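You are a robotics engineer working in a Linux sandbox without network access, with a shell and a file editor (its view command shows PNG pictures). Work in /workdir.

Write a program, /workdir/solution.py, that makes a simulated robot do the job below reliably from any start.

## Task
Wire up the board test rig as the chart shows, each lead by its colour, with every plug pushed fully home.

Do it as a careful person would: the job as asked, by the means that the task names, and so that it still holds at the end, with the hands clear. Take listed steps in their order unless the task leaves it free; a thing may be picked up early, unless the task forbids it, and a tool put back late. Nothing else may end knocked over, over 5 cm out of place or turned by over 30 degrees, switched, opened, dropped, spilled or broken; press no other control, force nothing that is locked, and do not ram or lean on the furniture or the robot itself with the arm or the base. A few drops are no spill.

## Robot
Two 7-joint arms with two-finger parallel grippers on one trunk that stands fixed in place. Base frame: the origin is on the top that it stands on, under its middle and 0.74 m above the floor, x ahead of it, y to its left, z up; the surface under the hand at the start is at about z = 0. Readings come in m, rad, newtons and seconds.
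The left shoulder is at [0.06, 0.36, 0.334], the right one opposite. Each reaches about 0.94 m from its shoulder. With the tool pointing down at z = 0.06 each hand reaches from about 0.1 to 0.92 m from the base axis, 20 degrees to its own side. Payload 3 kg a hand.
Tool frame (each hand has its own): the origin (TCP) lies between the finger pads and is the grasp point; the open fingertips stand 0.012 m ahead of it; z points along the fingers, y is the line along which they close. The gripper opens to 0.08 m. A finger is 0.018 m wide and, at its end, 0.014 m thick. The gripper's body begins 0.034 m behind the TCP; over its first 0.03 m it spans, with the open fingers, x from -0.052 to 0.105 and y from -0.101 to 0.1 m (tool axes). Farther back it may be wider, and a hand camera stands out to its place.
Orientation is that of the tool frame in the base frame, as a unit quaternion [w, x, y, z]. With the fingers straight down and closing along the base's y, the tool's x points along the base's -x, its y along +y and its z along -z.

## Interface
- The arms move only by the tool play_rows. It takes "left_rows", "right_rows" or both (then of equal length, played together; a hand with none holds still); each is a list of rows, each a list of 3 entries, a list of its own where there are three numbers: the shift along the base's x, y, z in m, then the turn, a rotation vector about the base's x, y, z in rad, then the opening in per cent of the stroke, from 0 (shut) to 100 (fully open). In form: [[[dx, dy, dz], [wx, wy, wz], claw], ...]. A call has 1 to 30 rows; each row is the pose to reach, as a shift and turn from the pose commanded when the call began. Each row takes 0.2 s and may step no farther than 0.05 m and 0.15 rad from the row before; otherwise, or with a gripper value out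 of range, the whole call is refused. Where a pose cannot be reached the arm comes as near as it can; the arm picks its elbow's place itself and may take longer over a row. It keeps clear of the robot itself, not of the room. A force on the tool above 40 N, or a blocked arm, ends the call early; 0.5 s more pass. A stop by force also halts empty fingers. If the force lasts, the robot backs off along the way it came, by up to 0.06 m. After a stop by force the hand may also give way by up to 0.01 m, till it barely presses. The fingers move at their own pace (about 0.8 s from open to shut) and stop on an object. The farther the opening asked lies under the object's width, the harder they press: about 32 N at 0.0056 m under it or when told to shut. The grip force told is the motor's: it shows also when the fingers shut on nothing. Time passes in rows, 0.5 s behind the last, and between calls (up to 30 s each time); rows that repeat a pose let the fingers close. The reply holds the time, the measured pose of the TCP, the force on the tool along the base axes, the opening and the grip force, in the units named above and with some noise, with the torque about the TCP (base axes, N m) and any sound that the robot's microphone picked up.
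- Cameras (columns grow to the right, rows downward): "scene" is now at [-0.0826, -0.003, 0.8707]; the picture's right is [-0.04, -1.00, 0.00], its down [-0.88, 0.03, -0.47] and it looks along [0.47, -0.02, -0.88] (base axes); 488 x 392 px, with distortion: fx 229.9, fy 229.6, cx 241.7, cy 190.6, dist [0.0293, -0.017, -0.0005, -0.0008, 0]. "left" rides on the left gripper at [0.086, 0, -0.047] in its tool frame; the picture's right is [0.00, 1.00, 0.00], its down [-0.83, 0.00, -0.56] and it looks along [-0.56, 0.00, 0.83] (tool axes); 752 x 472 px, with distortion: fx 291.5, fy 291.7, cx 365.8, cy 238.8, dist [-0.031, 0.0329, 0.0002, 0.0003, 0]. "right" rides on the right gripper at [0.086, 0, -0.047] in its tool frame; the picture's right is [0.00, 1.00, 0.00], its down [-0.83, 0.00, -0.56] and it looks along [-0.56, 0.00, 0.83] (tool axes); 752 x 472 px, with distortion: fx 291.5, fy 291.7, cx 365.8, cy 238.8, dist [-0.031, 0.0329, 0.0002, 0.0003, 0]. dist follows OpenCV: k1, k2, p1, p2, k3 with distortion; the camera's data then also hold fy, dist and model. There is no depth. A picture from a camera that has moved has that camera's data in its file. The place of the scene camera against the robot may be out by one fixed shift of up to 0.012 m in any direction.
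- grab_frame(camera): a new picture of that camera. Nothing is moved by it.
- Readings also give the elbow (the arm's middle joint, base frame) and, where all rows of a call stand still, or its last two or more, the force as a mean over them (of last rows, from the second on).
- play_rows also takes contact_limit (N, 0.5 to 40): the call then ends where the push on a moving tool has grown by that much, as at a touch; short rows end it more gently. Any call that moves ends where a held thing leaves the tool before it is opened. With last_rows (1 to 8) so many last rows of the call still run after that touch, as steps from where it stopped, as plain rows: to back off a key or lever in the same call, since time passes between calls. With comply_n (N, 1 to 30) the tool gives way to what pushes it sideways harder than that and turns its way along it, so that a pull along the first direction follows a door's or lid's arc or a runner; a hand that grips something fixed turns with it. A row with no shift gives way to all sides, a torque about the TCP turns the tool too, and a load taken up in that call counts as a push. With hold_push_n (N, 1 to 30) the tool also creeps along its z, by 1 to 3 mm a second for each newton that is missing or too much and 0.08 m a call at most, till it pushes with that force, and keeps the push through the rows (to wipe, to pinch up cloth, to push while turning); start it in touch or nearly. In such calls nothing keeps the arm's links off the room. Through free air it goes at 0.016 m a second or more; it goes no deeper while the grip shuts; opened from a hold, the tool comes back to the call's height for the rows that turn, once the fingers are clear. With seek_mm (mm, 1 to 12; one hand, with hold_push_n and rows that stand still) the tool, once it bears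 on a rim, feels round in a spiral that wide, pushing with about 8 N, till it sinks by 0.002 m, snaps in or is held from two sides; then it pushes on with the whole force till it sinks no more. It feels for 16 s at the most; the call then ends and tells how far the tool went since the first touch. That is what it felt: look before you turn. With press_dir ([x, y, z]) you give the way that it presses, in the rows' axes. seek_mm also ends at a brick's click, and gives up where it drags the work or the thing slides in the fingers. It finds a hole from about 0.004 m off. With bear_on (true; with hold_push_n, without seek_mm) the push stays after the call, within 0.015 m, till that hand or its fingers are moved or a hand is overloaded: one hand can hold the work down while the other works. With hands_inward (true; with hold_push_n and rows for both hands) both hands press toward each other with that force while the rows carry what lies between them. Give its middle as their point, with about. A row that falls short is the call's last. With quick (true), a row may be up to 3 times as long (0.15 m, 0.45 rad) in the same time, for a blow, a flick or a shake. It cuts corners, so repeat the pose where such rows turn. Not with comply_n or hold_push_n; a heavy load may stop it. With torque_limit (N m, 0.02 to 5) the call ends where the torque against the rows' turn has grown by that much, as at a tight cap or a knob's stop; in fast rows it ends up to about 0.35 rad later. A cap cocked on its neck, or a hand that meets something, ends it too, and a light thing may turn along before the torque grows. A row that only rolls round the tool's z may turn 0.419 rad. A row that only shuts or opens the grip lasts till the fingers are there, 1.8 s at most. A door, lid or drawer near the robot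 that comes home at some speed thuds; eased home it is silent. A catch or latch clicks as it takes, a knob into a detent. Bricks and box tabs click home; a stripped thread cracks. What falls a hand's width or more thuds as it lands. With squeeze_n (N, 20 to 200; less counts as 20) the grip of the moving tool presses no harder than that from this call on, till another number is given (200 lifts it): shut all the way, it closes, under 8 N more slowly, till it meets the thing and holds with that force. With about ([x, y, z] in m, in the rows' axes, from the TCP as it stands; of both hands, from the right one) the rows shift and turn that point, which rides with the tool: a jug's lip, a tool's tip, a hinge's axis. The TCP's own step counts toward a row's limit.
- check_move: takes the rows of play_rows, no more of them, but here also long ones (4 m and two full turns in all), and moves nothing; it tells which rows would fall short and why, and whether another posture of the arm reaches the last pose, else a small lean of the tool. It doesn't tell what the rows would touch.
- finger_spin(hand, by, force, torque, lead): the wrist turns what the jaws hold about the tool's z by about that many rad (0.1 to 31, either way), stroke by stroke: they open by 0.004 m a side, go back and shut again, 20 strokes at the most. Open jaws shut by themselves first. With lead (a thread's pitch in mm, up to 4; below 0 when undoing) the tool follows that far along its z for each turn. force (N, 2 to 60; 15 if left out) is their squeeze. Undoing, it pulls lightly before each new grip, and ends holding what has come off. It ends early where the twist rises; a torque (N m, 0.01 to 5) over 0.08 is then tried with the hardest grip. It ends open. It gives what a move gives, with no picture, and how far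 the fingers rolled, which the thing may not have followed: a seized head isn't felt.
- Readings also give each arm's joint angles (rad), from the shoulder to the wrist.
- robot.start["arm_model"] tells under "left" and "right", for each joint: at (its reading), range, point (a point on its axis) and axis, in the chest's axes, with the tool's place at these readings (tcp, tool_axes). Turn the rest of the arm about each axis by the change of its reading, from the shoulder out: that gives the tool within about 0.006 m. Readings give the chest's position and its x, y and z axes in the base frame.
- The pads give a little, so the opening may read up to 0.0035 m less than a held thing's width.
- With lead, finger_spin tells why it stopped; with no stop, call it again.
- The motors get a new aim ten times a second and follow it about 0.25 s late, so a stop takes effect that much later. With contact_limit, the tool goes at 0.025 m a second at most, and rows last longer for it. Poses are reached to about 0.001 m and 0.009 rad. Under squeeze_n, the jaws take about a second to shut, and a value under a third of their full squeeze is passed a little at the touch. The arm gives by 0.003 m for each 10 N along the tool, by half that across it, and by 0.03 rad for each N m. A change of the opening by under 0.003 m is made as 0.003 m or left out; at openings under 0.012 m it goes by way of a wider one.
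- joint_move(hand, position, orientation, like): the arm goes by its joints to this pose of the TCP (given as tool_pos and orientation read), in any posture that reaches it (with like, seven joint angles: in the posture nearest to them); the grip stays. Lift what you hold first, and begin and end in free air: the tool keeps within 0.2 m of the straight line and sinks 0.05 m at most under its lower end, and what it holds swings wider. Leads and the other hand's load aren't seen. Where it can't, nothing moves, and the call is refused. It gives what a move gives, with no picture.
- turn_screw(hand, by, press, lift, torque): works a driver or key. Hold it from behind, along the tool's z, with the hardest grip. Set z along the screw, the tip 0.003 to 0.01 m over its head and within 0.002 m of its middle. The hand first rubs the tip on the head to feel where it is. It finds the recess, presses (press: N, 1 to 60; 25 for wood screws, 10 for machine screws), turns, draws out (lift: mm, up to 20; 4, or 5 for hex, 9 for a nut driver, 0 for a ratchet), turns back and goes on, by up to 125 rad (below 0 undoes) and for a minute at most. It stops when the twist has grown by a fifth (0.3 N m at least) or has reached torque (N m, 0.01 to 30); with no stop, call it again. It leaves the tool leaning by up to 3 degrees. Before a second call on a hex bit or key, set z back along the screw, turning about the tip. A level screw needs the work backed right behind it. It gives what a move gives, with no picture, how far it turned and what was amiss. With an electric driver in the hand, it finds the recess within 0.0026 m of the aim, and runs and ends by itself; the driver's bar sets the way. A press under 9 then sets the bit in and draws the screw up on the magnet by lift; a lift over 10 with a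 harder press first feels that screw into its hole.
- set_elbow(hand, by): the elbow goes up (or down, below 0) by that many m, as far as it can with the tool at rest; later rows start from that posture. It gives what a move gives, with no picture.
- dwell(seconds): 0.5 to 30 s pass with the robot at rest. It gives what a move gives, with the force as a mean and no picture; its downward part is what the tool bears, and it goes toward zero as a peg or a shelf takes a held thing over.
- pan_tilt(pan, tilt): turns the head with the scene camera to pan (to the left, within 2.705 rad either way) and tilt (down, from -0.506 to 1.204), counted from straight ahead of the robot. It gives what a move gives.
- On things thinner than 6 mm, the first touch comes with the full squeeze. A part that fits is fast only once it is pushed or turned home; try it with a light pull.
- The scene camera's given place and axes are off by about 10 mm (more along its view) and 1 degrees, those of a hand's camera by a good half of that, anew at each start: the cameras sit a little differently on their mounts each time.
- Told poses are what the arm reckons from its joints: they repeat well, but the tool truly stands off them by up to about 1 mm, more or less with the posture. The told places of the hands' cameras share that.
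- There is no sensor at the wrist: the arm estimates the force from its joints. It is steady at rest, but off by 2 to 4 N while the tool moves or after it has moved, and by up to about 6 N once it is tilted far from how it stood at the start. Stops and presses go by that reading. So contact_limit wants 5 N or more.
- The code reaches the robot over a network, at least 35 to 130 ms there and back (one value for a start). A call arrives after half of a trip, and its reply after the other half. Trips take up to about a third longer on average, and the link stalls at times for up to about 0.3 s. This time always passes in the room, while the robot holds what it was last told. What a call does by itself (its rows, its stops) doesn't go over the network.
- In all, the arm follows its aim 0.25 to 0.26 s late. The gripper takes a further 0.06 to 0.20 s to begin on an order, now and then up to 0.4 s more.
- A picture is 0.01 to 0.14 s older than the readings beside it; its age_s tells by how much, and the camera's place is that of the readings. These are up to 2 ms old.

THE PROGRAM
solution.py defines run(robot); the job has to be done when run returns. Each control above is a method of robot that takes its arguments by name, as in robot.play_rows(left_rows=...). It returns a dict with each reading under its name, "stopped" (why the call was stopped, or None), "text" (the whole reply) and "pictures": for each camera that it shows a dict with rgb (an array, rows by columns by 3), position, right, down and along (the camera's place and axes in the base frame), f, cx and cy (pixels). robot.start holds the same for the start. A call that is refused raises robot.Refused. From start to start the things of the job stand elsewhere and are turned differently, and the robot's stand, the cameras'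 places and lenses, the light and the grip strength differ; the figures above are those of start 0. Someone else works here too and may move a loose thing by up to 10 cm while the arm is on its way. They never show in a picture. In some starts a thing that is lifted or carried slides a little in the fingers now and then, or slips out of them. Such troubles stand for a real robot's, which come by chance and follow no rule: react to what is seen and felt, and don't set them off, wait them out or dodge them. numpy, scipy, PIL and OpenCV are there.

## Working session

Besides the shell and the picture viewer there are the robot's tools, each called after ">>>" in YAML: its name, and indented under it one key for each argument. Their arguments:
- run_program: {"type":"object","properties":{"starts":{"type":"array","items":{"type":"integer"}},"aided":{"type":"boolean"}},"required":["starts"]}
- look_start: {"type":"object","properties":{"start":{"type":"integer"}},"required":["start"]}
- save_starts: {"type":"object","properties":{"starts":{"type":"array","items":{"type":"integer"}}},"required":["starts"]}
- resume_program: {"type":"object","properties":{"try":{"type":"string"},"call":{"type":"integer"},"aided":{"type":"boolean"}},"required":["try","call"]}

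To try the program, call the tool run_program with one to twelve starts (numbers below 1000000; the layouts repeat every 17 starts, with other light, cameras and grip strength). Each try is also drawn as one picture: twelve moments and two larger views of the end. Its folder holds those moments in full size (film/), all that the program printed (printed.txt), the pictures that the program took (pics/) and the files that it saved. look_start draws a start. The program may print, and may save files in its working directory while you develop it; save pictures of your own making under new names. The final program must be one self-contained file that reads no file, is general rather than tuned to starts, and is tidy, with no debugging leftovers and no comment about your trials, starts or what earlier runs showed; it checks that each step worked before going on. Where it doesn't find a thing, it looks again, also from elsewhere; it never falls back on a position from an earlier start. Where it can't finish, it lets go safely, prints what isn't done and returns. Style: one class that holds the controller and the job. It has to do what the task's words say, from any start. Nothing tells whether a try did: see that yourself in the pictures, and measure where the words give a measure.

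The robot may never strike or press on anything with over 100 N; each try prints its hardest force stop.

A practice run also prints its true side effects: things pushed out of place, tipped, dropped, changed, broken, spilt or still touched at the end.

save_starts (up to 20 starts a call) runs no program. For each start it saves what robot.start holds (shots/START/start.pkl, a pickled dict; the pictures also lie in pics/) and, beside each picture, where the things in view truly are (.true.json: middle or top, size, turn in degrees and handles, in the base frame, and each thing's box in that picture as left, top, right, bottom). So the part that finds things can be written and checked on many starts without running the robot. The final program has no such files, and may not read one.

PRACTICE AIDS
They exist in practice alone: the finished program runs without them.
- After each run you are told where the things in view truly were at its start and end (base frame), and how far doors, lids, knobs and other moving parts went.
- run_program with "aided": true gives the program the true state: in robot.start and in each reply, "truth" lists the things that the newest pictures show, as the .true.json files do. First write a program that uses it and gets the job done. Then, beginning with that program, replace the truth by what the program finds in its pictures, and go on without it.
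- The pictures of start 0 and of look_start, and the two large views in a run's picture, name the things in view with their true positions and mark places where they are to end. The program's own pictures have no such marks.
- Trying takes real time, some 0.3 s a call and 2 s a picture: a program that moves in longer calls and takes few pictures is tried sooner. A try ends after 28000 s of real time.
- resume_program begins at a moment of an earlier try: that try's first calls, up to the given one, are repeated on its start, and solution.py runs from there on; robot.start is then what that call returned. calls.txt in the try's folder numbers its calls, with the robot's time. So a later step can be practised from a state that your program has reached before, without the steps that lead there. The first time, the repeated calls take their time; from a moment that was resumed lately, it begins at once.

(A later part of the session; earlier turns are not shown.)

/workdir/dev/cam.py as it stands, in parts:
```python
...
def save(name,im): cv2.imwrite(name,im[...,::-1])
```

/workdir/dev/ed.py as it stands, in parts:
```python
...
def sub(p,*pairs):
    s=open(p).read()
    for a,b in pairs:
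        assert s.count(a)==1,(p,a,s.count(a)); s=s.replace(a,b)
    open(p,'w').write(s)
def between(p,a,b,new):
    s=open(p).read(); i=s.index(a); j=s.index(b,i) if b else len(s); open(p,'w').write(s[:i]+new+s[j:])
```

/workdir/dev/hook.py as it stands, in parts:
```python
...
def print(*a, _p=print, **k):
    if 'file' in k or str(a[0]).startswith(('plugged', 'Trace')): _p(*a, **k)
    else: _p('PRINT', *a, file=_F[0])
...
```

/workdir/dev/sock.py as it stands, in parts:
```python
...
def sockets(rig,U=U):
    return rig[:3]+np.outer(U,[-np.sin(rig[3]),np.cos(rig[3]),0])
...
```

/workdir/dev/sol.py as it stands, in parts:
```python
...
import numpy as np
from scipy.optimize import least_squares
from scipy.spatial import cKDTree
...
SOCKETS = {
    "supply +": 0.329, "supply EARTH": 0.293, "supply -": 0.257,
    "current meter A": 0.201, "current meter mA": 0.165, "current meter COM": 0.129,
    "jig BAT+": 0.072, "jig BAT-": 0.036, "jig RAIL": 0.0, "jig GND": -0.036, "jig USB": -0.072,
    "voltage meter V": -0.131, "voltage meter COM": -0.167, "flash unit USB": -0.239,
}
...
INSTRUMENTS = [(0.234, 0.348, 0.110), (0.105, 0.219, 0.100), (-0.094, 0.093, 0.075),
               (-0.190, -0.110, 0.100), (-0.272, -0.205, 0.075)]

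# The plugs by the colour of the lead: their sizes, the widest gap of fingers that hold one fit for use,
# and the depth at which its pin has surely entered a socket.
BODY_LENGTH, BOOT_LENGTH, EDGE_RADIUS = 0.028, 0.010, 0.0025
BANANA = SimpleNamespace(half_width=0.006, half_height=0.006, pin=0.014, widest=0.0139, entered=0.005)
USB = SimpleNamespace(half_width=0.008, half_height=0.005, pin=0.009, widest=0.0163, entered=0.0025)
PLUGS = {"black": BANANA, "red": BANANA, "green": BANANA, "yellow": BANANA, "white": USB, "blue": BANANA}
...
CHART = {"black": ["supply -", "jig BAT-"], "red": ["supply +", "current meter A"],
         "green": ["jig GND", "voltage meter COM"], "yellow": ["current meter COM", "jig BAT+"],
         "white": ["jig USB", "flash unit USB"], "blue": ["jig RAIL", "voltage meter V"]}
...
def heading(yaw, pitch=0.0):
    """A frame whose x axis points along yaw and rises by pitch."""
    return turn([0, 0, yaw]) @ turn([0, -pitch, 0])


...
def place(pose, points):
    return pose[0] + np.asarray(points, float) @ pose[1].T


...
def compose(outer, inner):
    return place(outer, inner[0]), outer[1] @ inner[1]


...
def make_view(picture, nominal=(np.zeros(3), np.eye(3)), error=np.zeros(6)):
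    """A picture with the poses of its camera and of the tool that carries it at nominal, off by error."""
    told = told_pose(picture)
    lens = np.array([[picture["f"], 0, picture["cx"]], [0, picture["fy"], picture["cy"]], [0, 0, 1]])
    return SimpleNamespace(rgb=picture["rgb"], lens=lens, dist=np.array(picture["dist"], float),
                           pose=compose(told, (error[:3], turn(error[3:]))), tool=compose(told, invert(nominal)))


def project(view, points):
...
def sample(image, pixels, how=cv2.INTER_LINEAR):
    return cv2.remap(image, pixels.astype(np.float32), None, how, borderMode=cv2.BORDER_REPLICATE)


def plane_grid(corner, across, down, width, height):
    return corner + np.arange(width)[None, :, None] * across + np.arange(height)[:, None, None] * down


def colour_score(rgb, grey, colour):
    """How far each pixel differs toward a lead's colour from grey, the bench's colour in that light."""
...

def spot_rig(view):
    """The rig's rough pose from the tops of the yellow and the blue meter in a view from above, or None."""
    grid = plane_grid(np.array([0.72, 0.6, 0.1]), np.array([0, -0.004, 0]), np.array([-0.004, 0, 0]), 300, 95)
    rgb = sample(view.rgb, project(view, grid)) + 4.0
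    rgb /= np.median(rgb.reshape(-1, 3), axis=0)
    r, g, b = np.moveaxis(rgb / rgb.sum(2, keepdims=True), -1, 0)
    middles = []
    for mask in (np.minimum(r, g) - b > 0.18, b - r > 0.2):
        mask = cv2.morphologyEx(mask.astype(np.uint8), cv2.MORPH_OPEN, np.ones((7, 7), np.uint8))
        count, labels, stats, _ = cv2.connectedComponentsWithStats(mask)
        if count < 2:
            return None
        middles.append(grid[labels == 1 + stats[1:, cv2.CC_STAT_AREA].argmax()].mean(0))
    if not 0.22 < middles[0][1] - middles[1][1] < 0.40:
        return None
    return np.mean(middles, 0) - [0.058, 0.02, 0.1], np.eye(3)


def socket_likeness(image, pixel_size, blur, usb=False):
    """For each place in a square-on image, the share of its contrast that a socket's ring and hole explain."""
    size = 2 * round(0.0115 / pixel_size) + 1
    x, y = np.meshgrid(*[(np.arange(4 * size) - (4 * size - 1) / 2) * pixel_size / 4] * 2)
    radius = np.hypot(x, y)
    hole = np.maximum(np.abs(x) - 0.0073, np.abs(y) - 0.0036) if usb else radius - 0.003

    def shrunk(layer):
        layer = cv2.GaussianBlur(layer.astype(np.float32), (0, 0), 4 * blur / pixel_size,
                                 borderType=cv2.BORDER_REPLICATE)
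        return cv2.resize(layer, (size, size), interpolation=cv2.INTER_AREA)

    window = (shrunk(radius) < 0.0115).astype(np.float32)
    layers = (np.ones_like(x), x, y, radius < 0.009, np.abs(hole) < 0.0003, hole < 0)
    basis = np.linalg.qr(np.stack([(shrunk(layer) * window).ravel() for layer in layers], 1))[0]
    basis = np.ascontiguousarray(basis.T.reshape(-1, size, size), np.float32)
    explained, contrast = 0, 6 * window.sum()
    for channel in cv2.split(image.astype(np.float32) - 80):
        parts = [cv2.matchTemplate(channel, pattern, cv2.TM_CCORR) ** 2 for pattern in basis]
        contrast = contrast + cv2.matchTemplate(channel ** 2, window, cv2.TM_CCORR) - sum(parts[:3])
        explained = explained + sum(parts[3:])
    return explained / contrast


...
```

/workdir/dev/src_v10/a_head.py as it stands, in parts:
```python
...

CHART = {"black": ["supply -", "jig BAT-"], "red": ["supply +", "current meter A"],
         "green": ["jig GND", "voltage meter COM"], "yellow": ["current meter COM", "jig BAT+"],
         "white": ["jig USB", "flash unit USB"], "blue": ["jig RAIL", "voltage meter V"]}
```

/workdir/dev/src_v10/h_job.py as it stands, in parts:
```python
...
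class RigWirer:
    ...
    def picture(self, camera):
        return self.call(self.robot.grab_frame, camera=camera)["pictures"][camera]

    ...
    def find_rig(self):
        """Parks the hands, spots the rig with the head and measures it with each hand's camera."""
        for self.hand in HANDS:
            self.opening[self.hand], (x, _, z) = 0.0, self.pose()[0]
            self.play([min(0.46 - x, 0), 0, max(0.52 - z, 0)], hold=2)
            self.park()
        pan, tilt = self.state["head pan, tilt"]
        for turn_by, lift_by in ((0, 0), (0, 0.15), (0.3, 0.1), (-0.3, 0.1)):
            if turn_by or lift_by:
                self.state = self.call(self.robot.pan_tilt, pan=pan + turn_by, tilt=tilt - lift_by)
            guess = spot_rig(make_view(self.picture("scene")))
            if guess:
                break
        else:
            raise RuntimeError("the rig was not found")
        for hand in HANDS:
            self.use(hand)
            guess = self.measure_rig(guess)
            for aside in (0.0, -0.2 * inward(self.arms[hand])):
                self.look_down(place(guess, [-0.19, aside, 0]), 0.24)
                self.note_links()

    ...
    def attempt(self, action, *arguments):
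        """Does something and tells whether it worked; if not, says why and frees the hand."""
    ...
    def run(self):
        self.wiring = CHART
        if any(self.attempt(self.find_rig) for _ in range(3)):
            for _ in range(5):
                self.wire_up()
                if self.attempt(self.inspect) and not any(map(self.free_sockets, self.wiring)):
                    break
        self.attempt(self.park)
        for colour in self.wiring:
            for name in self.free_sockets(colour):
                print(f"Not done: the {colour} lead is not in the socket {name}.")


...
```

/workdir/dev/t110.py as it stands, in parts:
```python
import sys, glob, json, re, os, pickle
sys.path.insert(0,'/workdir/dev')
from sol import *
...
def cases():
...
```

View /tmp/m.png

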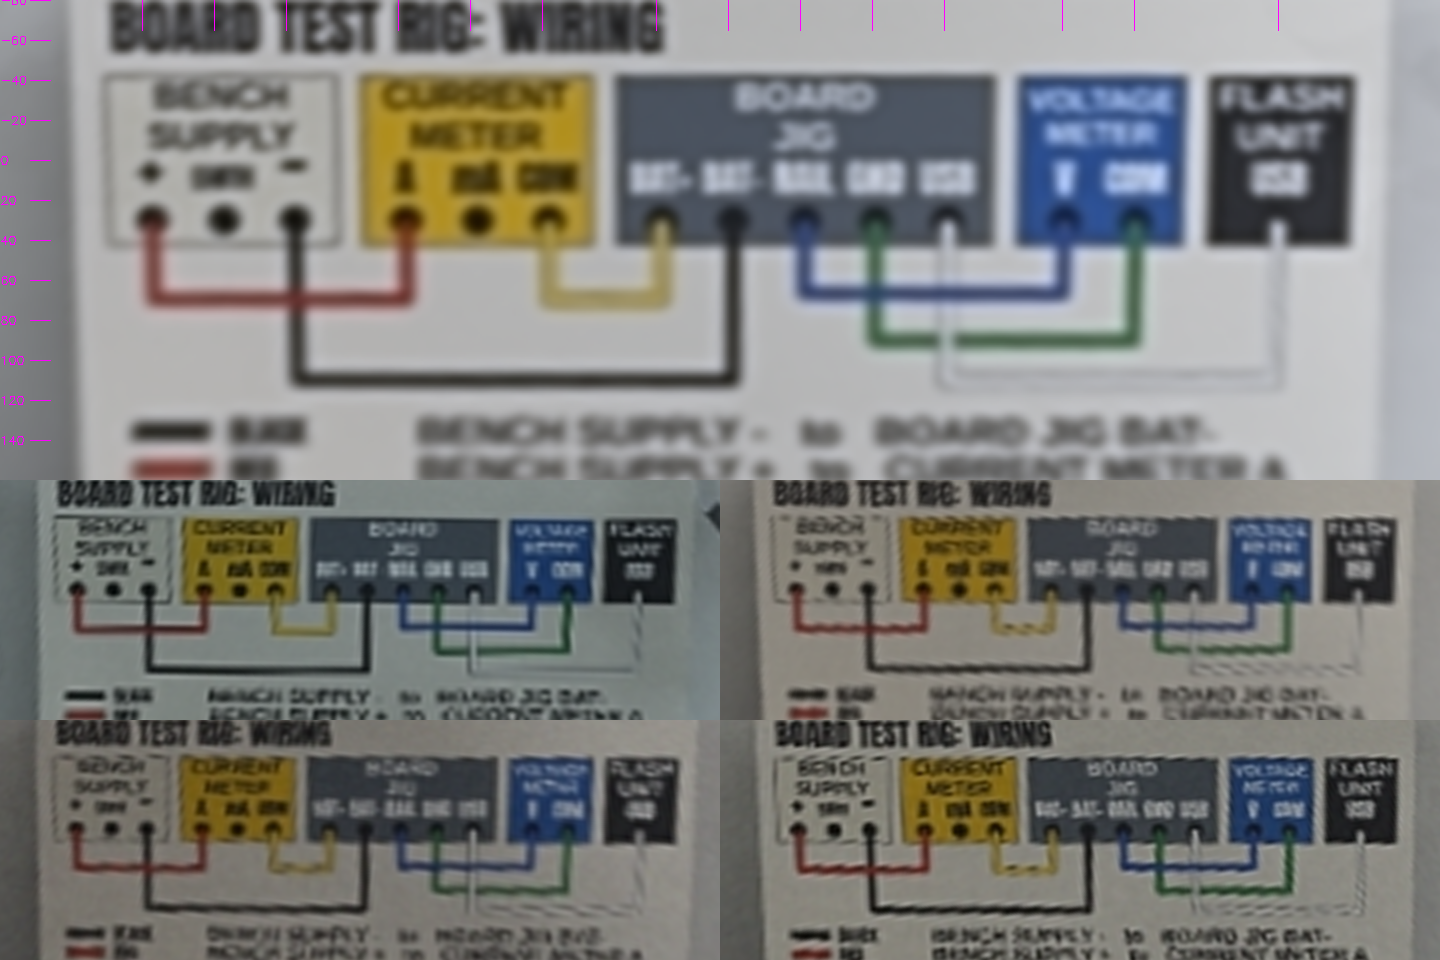

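```bash
cd /workdir; python3 - <<'EOF'
import sys
sys.path.insert(0,'/workdir/dev')
from ed import *
between('e_sock.py','def spot_rig(view):','def socket_likeness', '''def spot_meters(view, grid, yellow, blue):
    """The middles of the largest patches on a grid that are at least so yellow and so blue, or None."""
    rgb = sample(view.rgb, project(view, grid)) + 4.0
    rgb /= np.median(rgb.reshape(-1, 3), axis=0)
    r, g, b = np.moveaxis(rgb / rgb.sum(2, keepdims=True), -1, 0)
    middles = []
    for mask in (np.minimum(r, g) - b > yellow, b - r > blue):
        mask = cv2.morphologyEx(mask.astype(np.uint8), cv2.MORPH_CLOSE, np.ones((5, 5), np.uint8))
        mask = cv2.morphologyEx(mask, cv2.MORPH_OPEN, np.ones((7, 7), np.uint8))
        count, labels, stats, _ = cv2.connectedComponentsWithStats(mask)
        if count < 2:
            return None
        middles.append(grid[labels == 1 + stats[1:, cv2.CC_STAT_AREA].argmax()].mean(0))
    return middles if 0.22 < middles[0][1] - middles[1][1] < 0.40 else None


def spot_rig(view):
    """The rig's rough pose from the tops of the yellow and the blue meter in a view from above, or None."""
    grid = plane_grid(np.array([0.72, 0.6, 0.1]), np.array([0, -0.004, 0]), np.array([-0.004, 0, 0]), 300, 95)
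    middles = spot_meters(view, grid, 0.18, 0.2)
    return middles and (np.mean(middles, 0) - [0.058, 0.02, 0.1], np.eye(3))


def read_chart(view, rig):
    """Each lead's two sockets, by the colours of the lines that leave the sockets on the chart, or None.

    The chart draws the rig's front to scale, and the USB lead fits only the two USB sockets.
    """
    chart = compose(rig, (CHART_MIDDLE, heading(0, -CHART_LEAN)))
    grid = plane_grid(np.array([0, 0.36, 0.12]), np.array([0, -0.003, 0]), np.array([0, 0, -0.003]), 240, 80)
    middles = spot_meters(view, place(chart, grid), 0.12, 0.12)
    if middles is None:
        return None
    yellow_y, blue_y = (np.mean(INSTRUMENTS[k][:2]) for k in (1, 3))
    left = (middles[0] - middles[1]) / (yellow_y - blue_y)
    down = np.cross(left, chart[1][:, 0])
    names = [name for name in SOCKETS if "USB" not in name]
    grids = [plane_grid(middles[0] + (SOCKETS[name] - yellow_y - 0.018) * left + 0.05 * down, 0.001 * left,
                        0.001 * down, 33, 8) for name in names]
    stubs = np.array([sample(view.rgb, project(view, grid)).mean(0) for grid in grids])
    paper, colours = np.percentile(stubs, 75, axis=(0, 1)), [colour for colour in PLUGS if PLUGS[colour] is BANANA] * 2
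    scores = np.array([colour_score(stubs[:, 5:-5], paper, colour).max(1) for colour in colours])
    rows, columns = linear_sum_assignment(scores, maximize=True)
    if DEBUG is not None: DEBUG.append((scores[:5], names))
    if scores[rows, columns].min() < 0.1:
        return None
    wiring = {colour: [names[k] for k in sorted(columns) if colours[list(columns).index(k)] == colour] for colour in colours}
    return {colour: wiring.get(colour, [name for name in SOCKETS if name not in names]) for colour in PLUGS}


''')
sub('a_head.py',('import least_squares','import least_squares, linear_sum_assignment'),
 ('''               (-0.190, -0.110, 0.100), (-0.272, -0.205, 0.075)]
''','''               (-0.190, -0.110, 0.100), (-0.272, -0.205, 0.075)]

# The chart behind the rig: about where its drawing of the instruments is, and how far it leans back.
CHART_MIDDLE, CHART_LEAN = np.array([0.195, 0.0, 0.35]), 0.26
DEBUG = None
'''))
EOF
sh dev/mk.sh; cat > dev/t112.py <<'EOF'
import sys
sys.path.insert(0,'/workdir/dev')
import sol
from t110 import *
sol.DEBUG=[]
np.set_printoptions(precision=2,suppress=True,linewidth=200)
bad=0
for n,pic,rig in cases():
    v=make_view(pic)
    g=spot_rig(v)
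    w=read_chart(v,rig); w2=read_chart(v,g)
    e=np.abs(g[0]-rig[0]).max()
    if w!=CHART or w2!=CHART or e>0.04: print(n,w==CHART,w2==CHART,e)
S=np.array([s for s,_ in sol.DEBUG]); print(sol.DEBUG[0][1],len(S))
print(S.min(0)); print(S.max(0))
EOF
python3 dev/t112.py
```

```text
009_start12 False False 0.022486056283041733
029_start54 False False 0.015937762437242653
035_start91 True True 0.04145275963236278
['supply +', 'supply EARTH', 'supply -', 'current meter A', 'current meter mA', 'current meter COM', 'jig BAT+', 'jig BAT-', 'jig RAIL', 'jig GND', 'voltage meter V', 'voltage meter COM'] 146
[[-0.18 -0.02  0.7   0.27  0.    0.09  0.09  0.72  0.29  0.32  0.24  0.24]
 [-0.04 -0.01 -0.01  0.25 -0.    0.05  0.04 -0.03 -0.08 -0.05 -0.09 -0.05]
 [-0.05 -0.01 -0.02 -0.06 -0.01 -0.02 -0.02 -0.01 -0.06  0.08 -0.06  0.1 ]
 [-0.04 -0.01 -0.02  0.01  0.    0.24  0.25 -0.03 -0.08 -0.05 -0.09 -0.05]
 [-0.07 -0.04 -0.02 -0.09 -0.04 -0.1  -0.08 -0.01  0.19 -0.02  0.2  -0.02]]
[[ 0.53  0.29  1.82  0.59  0.09  0.32  0.24  2.    0.64  0.72  0.7   0.76]
 [ 0.68  0.03  0.09  0.76  0.04  0.11  0.11  0.16  0.   -0.01 -0.01 -0.01]
 [ 0.02  0.02  0.03 -0.    0.02  0.01  0.02  0.04 -0.    0.37 -0.01  0.41]
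 [ 0.21  0.04  0.32  0.23  0.04  0.53  0.51  0.65 -0.    0.03 -0.01  0.08]
 [ 0.05  0.05  0.03 -0.01  0.01 -0.01 -0.01  0.09  0.48  0.03  0.52  0.03]]
```

```bash
cd /workdir; cat > dev/t113.py <<'EOF'
import sys
sys.path.insert(0,'/workdir/dev')
from t110 import *
ims=[]
for n,pic,rig in cases():
    if n not in ('009_start12','029_start54','035_start91'): continue
    v=make_view(pic)
    chart = compose(rig, (CHART_MIDDLE, heading(0, -CHART_LEAN)))
    grid = plane_grid(np.array([0, 0.36, 0.12]), np.array([0, -0.003, 0]), np.array([0, 0, -0.003]), 240, 80)
    m = spot_meters(v, place(chart, grid), 0.12, 0.12)
    left=(m[0]-m[1])/0.312; down=np.cross(left,chart[1][:,0])
    g=plane_grid(m[0]+(0.40-0.162)*left-0.08*down,-0.001*left,0.001*down,720,240)
    im=sample(v.rgb,project(v,g),cv2.INTER_CUBIC).copy()
    for y in SOCKETS.values(): cv2.rectangle(im,(int((0.4-y-0.009)*1000),130),(int((0.4-y+0.013)*1000),138),(255,0,255))
    ims.append(np.hstack([im,cv2.resize(pic['rgb'][:160,100:400],(450,240))])); print(n,read_chart(v,rig))
Image.fromarray(np.vstack(ims)).save('/tmp/m.png')
EOF
python3 dev/t113.py
```

```text
009_start12 None
029_start54 None
035_start91 {'black': ['supply -', 'jig BAT-'], 'red': ['supply +', 'current meter A'], 'green': ['jig GND', 'voltage meter COM'], 'yellow': ['current meter COM', 'jig BAT+'], 'white': ['jig USB', 'flash unit USB'], 'blue': ['jig RAIL', 'voltage meter V']}
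```

View /tmp/m.png

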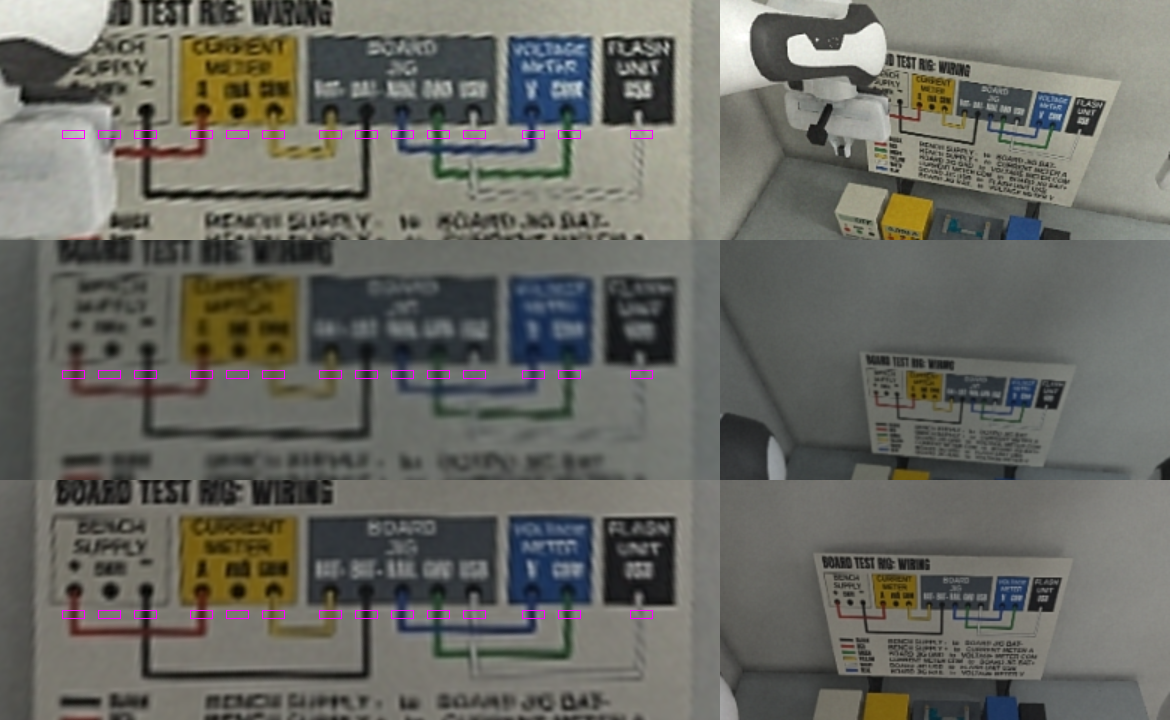

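```bash
cd /workdir; python3 - <<'EOF'
import sys
sys.path.insert(0,'/workdir/dev')
from ed import *
between('e_sock.py','''    names = [name for name in SOCKETS if "USB" not in name]''','def socket_likeness','''    names = [name for name in SOCKETS if "USB" not in name]
    grids = [plane_grid(middles[0] + (SOCKETS[name] - yellow_y - 0.017) * left + 0.049 * down, 0.001 * left,
                        0.001 * down, 29, 10) for name in names]
    stubs = np.array([sample(view.rgb, project(view, grid)).mean(0) for grid in grids])
    paper = np.percentile(stubs, 85, axis=(0, 1))
    ends = [colour for colour in PLUGS if PLUGS[colour] is BANANA] * 2
    scores = np.array([colour_score(stubs.mean(1), paper, colour) for colour in ends])
    rows, columns = linear_sum_assignment(scores, maximize=True)
    if DEBUG is not None: DEBUG.append((scores[:5], names))
    if scores[rows, columns].min() < 0.02:
        return None
    colours = {names[column]: ends[row] for row, column in zip(rows, columns)}
    colours.update({name: "white" for name in SOCKETS if name not in names})
    return {colour: [name for name in SOCKETS if colours.get(name) == colour] for colour in PLUGS}


''')
EOF
sh dev/mk.sh; sed -i 's/^    v=make_view(pic)$/    if n[:3]<"014": continue\n    v=make_view(pic)/' dev/t112.py; python3 dev/t112.py | sed 's/0\.\([0-9]\)/.\1/g'; sed -i 's/precision=2/precision=3/' dev/t112.py;  python3 dev/t112.py | tail -10
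```

```text
035_start91 True True .04145275963236278
['supply +', 'supply EARTH', 'supply -', 'current meter A', 'current meter mA', 'current meter COM', 'jig BAT+', 'jig BAT-', 'jig RAIL', 'jig GND', 'voltage meter V', 'voltage meter COM'] 116
[[ .07  0.    .18  .07  0.    .04  .03  .18  .07  .07 -.03 -.03]
 [ .11 -0.   -.01  .1  -0.    .02  .02 -.02 -.16 -.1  -.17 -.1 ]
 [-.2  -.05 -.05 -.2  -.05 -.08 -.07 -.03 -.11  .04 -.12  .03]
 [ .01  0.    0.    .01  .01  .13  .12 -.02 -.16 -.04 -.17 -.04]
 [-.23 -.1  -.09 -.24 -.1  -.29 -.24 -.07  .05 -.08  .06 -.09]]
[[ .18  .11  .35  .2   .11  .13  .1   .27  .14  .15  .08  .14]
 [ .2   .05  .05  .2   .05  .08  .07  .03 -.07 -.04 -.09 -.05]
 [-.11  0.    .01 -.1   0.   -.02 -.02  .01 -.05  .08 -.06  .08]
 [ .07  .06  .05  .07  .07  .21  .18  .05 -.07  .02 -.09  .03]
 [-.13 -.01 -.01 -.12 -.02 -.16 -.15  .01  .11 -.04  .12 -.03]]
[[ 0.072  0.001  0.182  0.073  0.003  0.04   0.035  0.177  0.066  0.073 -0.032 -0.026]
 [ 0.112 -0.003 -0.008  0.103 -0.002  0.024  0.019 -0.018 -0.159 -0.102 -0.167 -0.098]
 [-0.196 -0.046 -0.047 -0.201 -0.052 -0.079 -0.066 -0.03  -0.112  0.035 -0.12   0.032]
 [ 0.01   0.003  0.003  0.011  0.014  0.128  0.118 -0.018 -0.159 -0.042 -0.167 -0.044]
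 [-0.232 -0.1   -0.092 -0.242 -0.102 -0.291 -0.237 -0.07   0.052 -0.081  0.061 -0.089]]
[[ 0.181  0.115  0.352  0.203  0.113  0.131  0.101  0.267  0.137  0.149  0.081  0.142]
 [ 0.196  0.046  0.047  0.201  0.052  0.079  0.066  0.03  -0.072 -0.044 -0.088 -0.049]
 [-0.112  0.003  0.008 -0.103  0.002 -0.024 -0.019  0.011 -0.052  0.081 -0.061  0.085]
 [ 0.072  0.057  0.052  0.073  0.069  0.213  0.177  0.048 -0.072  0.015 -0.088  0.026]
 [-0.128 -0.005 -0.008 -0.121 -0.019 -0.158 -0.149  0.007  0.112 -0.035  0.12  -0.032]]
```

```bash
cd /workdir; python3 - <<'EOF'
import sys
sys.path.insert(0,'/workdir/dev')
from ed import *
between('e_sock.py','''    grids = [plane_grid(middles[0] + (SOCKETS''','''    rows, columns = linear''','''    ends, scores = [colour for colour in PLUGS if PLUGS[colour] is BANANA] * 2, []
    for name in names:
        grid = plane_grid(middles[0] + (SOCKETS[name] - yellow_y - 0.02) * left + 0.049 * down, 0.001 * left,
                          0.001 * down, 35, 10)
        shades = np.array(sorted(sample(view.rgb, project(view, grid)).mean(0), key=sum))
        scores.append([colour_score(shades[:12].mean(0), shades[-12:].mean(0), colour) for colour in ends])
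    scores = np.array(scores).T
''')
EOF
sh dev/mk.sh; python3 dev/t112.py
```

```text
035_start91 True True 0.04145275963236278
['supply +', 'supply EARTH', 'supply -', 'current meter A', 'current meter mA', 'current meter COM', 'jig BAT+', 'jig BAT-', 'jig RAIL', 'jig GND', 'voltage meter V', 'voltage meter COM'] 116
[[ 0.178 -0.     0.431  0.192 -0.001  0.068  0.073  0.465  0.209  0.283  0.201  0.26 ]
 [ 0.17  -0.022 -0.022  0.181 -0.016  0.033  0.043 -0.032 -0.371 -0.214 -0.367 -0.206]
 [-0.344 -0.016 -0.034 -0.357 -0.013 -0.076 -0.072 -0.031 -0.243  0.065 -0.249  0.08 ]
 [ 0.005 -0.016 -0.022  0.003 -0.013  0.17   0.199 -0.032 -0.371 -0.06  -0.367 -0.072]
 [-0.37  -0.015 -0.106 -0.4   -0.019 -0.399 -0.395 -0.109  0.122 -0.178  0.118 -0.188]]
[[ 0.344  0.033  0.721  0.336  0.028  0.194  0.153  0.774  0.43   0.469  0.388  0.522]
 [ 0.344  0.011  0.034  0.357  0.012  0.076  0.072  0.029 -0.168 -0.098 -0.159 -0.095]
 [-0.17   0.015  0.012 -0.181  0.009 -0.033 -0.043  0.01  -0.122  0.178 -0.118  0.18 ]
 [ 0.06   0.009  0.082  0.083  0.011  0.33   0.343  0.081 -0.168  0.001 -0.159  0.026]
 [-0.182  0.011  0.013 -0.198  0.013 -0.204 -0.247  0.031  0.243 -0.065  0.249 -0.08 ]]
```

```bash
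cd /workdir; python3 - <<'EOF'
import sys
sys.path.insert(0,'/workdir/dev')
from ed import *
between('e_sock.py','''    scores = np.array(scores).T''','''def socket_likeness''','''    sockets, picks = linear_sum_assignment(scores, maximize=True)
    if np.array(scores)[sockets, picks].min() < 0.04:
        return None
    colours = {names[socket]: ends[pick] for socket, pick in zip(sockets, picks)}
    colours.update({name: "white" for name in SOCKETS if name not in names})
    return {colour: [name for name in SOCKETS if colours.get(name) == colour] for colour in PLUGS}


''')
sub('a_head.py',('DEBUG = None\n',''))
between('a_head.py','\nCHART = {',None,'')
sub('h_job.py',('''        """Parks the hands, spots the rig with the head and measures it with each hand's camera."""''',
'''        """Parks the hands, spots the rig and reads its chart with the head, and measures it with each hand."""'''),
('''            guess = spot_rig(make_view(self.picture("scene")))
            if guess:
                break
        else:
            raise RuntimeError("the rig was not found")
''','''            view = make_view(self.picture("scene"))
            guess = spot_rig(view)
            self.wiring = guess and read_chart(view, guess) or self.wiring
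            if guess and self.wiring:
                break
        else:
            raise RuntimeError("the rig and its chart were not found")
'''),
('''        self.wiring = CHART
        if any''','''        if any'''),
('''        self.attempt(self.park)
        for colour in self.wiring:''','''        self.attempt(self.park)
        if not self.wiring:
            print("Not done: no lead is connected, as the chart could not be read.")
        for colour in self.wiring:'''))
EOF
sh dev/mk.sh; tail -5 src/a_head.py; sed -i 's/^sol.DEBUG=\[\]/CHART = {"black": ["supply -", "jig BAT-"], "red": ["supply +", "current meter A"], "green": ["jig GND", "voltage meter COM"], "yellow": ["current meter COM", "jig BAT+"], "white": ["jig USB", "flash unit USB"], "blue": ["jig RAIL", "voltage meter V"]}/; /^S=/d; /^print(S/d' dev/t112.py; python3 dev/t112.py; grep -n CHART src/*.py dev/hook.py; sed -n '/^def read_chart/,/^def socket_l/p' src/e_sock.py; sed -n 80,120p dev/hook.py
```

```text
# the hand's way to land it (back from and aside of the far plug's spot, down, turned and leaning).
SLOTS = np.arange(-0.36, 0.431, 0.01)
LEAD_WIDTH = 0.05
LANDING = ((0.02, 0.02, 0.0, 2.7, 0.1), (0.02, 0.02, 0.06, 2.7, 0.2), (0.07, 0.025, 0.15, 2.7, 0.35),
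           (0.11, 0.035, 0.25, 2.5, 0.4), (0.09, 0.07, 0.32, 1.3, 0.35))
035_start91 True True 0.04145275963236278
src/a_head.py:30:CHART_MIDDLE, CHART_LEAN = np.array([0.195, 0.0, 0.35]), 0.26
src/e_sock.py:32:    chart = compose(rig, (CHART_MIDDLE, heading(0, -CHART_LEAN)))
def read_chart(view, rig):
    """Each lead's two sockets, by the colours of the lines that leave the sockets on the chart, or None.

    The chart draws the rig's front to scale, and the USB lead fits only the two USB sockets.
    """
    chart = compose(rig, (CHART_MIDDLE, heading(0, -CHART_LEAN)))
    grid = plane_grid(np.array([0, 0.36, 0.12]), np.array([0, -0.003, 0]), np.array([0, 0, -0.003]), 240, 80)
    middles = spot_meters(view, place(chart, grid), 0.12, 0.12)
    if middles is None:
        return None
    yellow_y, blue_y = (np.mean(INSTRUMENTS[k][:2]) for k in (1, 3))
    left = (middles[0] - middles[1]) / (yellow_y - blue_y)
    down = np.cross(left, chart[1][:, 0])
    names = [name for name in SOCKETS if "USB" not in name]
    ends, scores = [colour for colour in PLUGS if PLUGS[colour] is BANANA] * 2, []
    for name in names:
        grid = plane_grid(middles[0] + (SOCKETS[name] - yellow_y - 0.02) * left + 0.049 * down, 0.001 * left,
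                          0.001 * down, 35, 10)
        shades = np.array(sorted(sample(view.rgb, project(view, grid)).mean(0), key=sum))
        scores.append([colour_score(shades[:12].mean(0), shades[-12:].mean(0), colour) for colour in ends])
    sockets, picks = linear_sum_assignment(scores, maximize=True)
    if np.array(scores)[sockets, picks].min() < 0.04:
        return None
    colours = {names[socket]: ends[pick] for socket, pick in zip(sockets, picks)}
    colours.update({name: "white" for name in SOCKETS if name not in names})
    return {colour: [name for name in SOCKETS if colours.get(name) == colour] for colour in PLUGS}


def socket_likeness(image, pixel_size, blur, usb=False):
def run(robot):
    _F[0] = open('notes.txt', 'w'); w = RigWirer(_Proxy(robot))
    try: w.run()
    except Exception: _say(_tb.format_exc()); print('Trace', _tb.format_exc()[-400:])
    print('plugged', len(w.plugged), 't', _ST.clock, 'calls', _ST.n)
    _pk.dump(dict(log=_LOG, rigs=w.rigs, nominal=w.nominal, error=w.mount_error, plugged=w.plugged), open('log.pkl', 'wb'))
```

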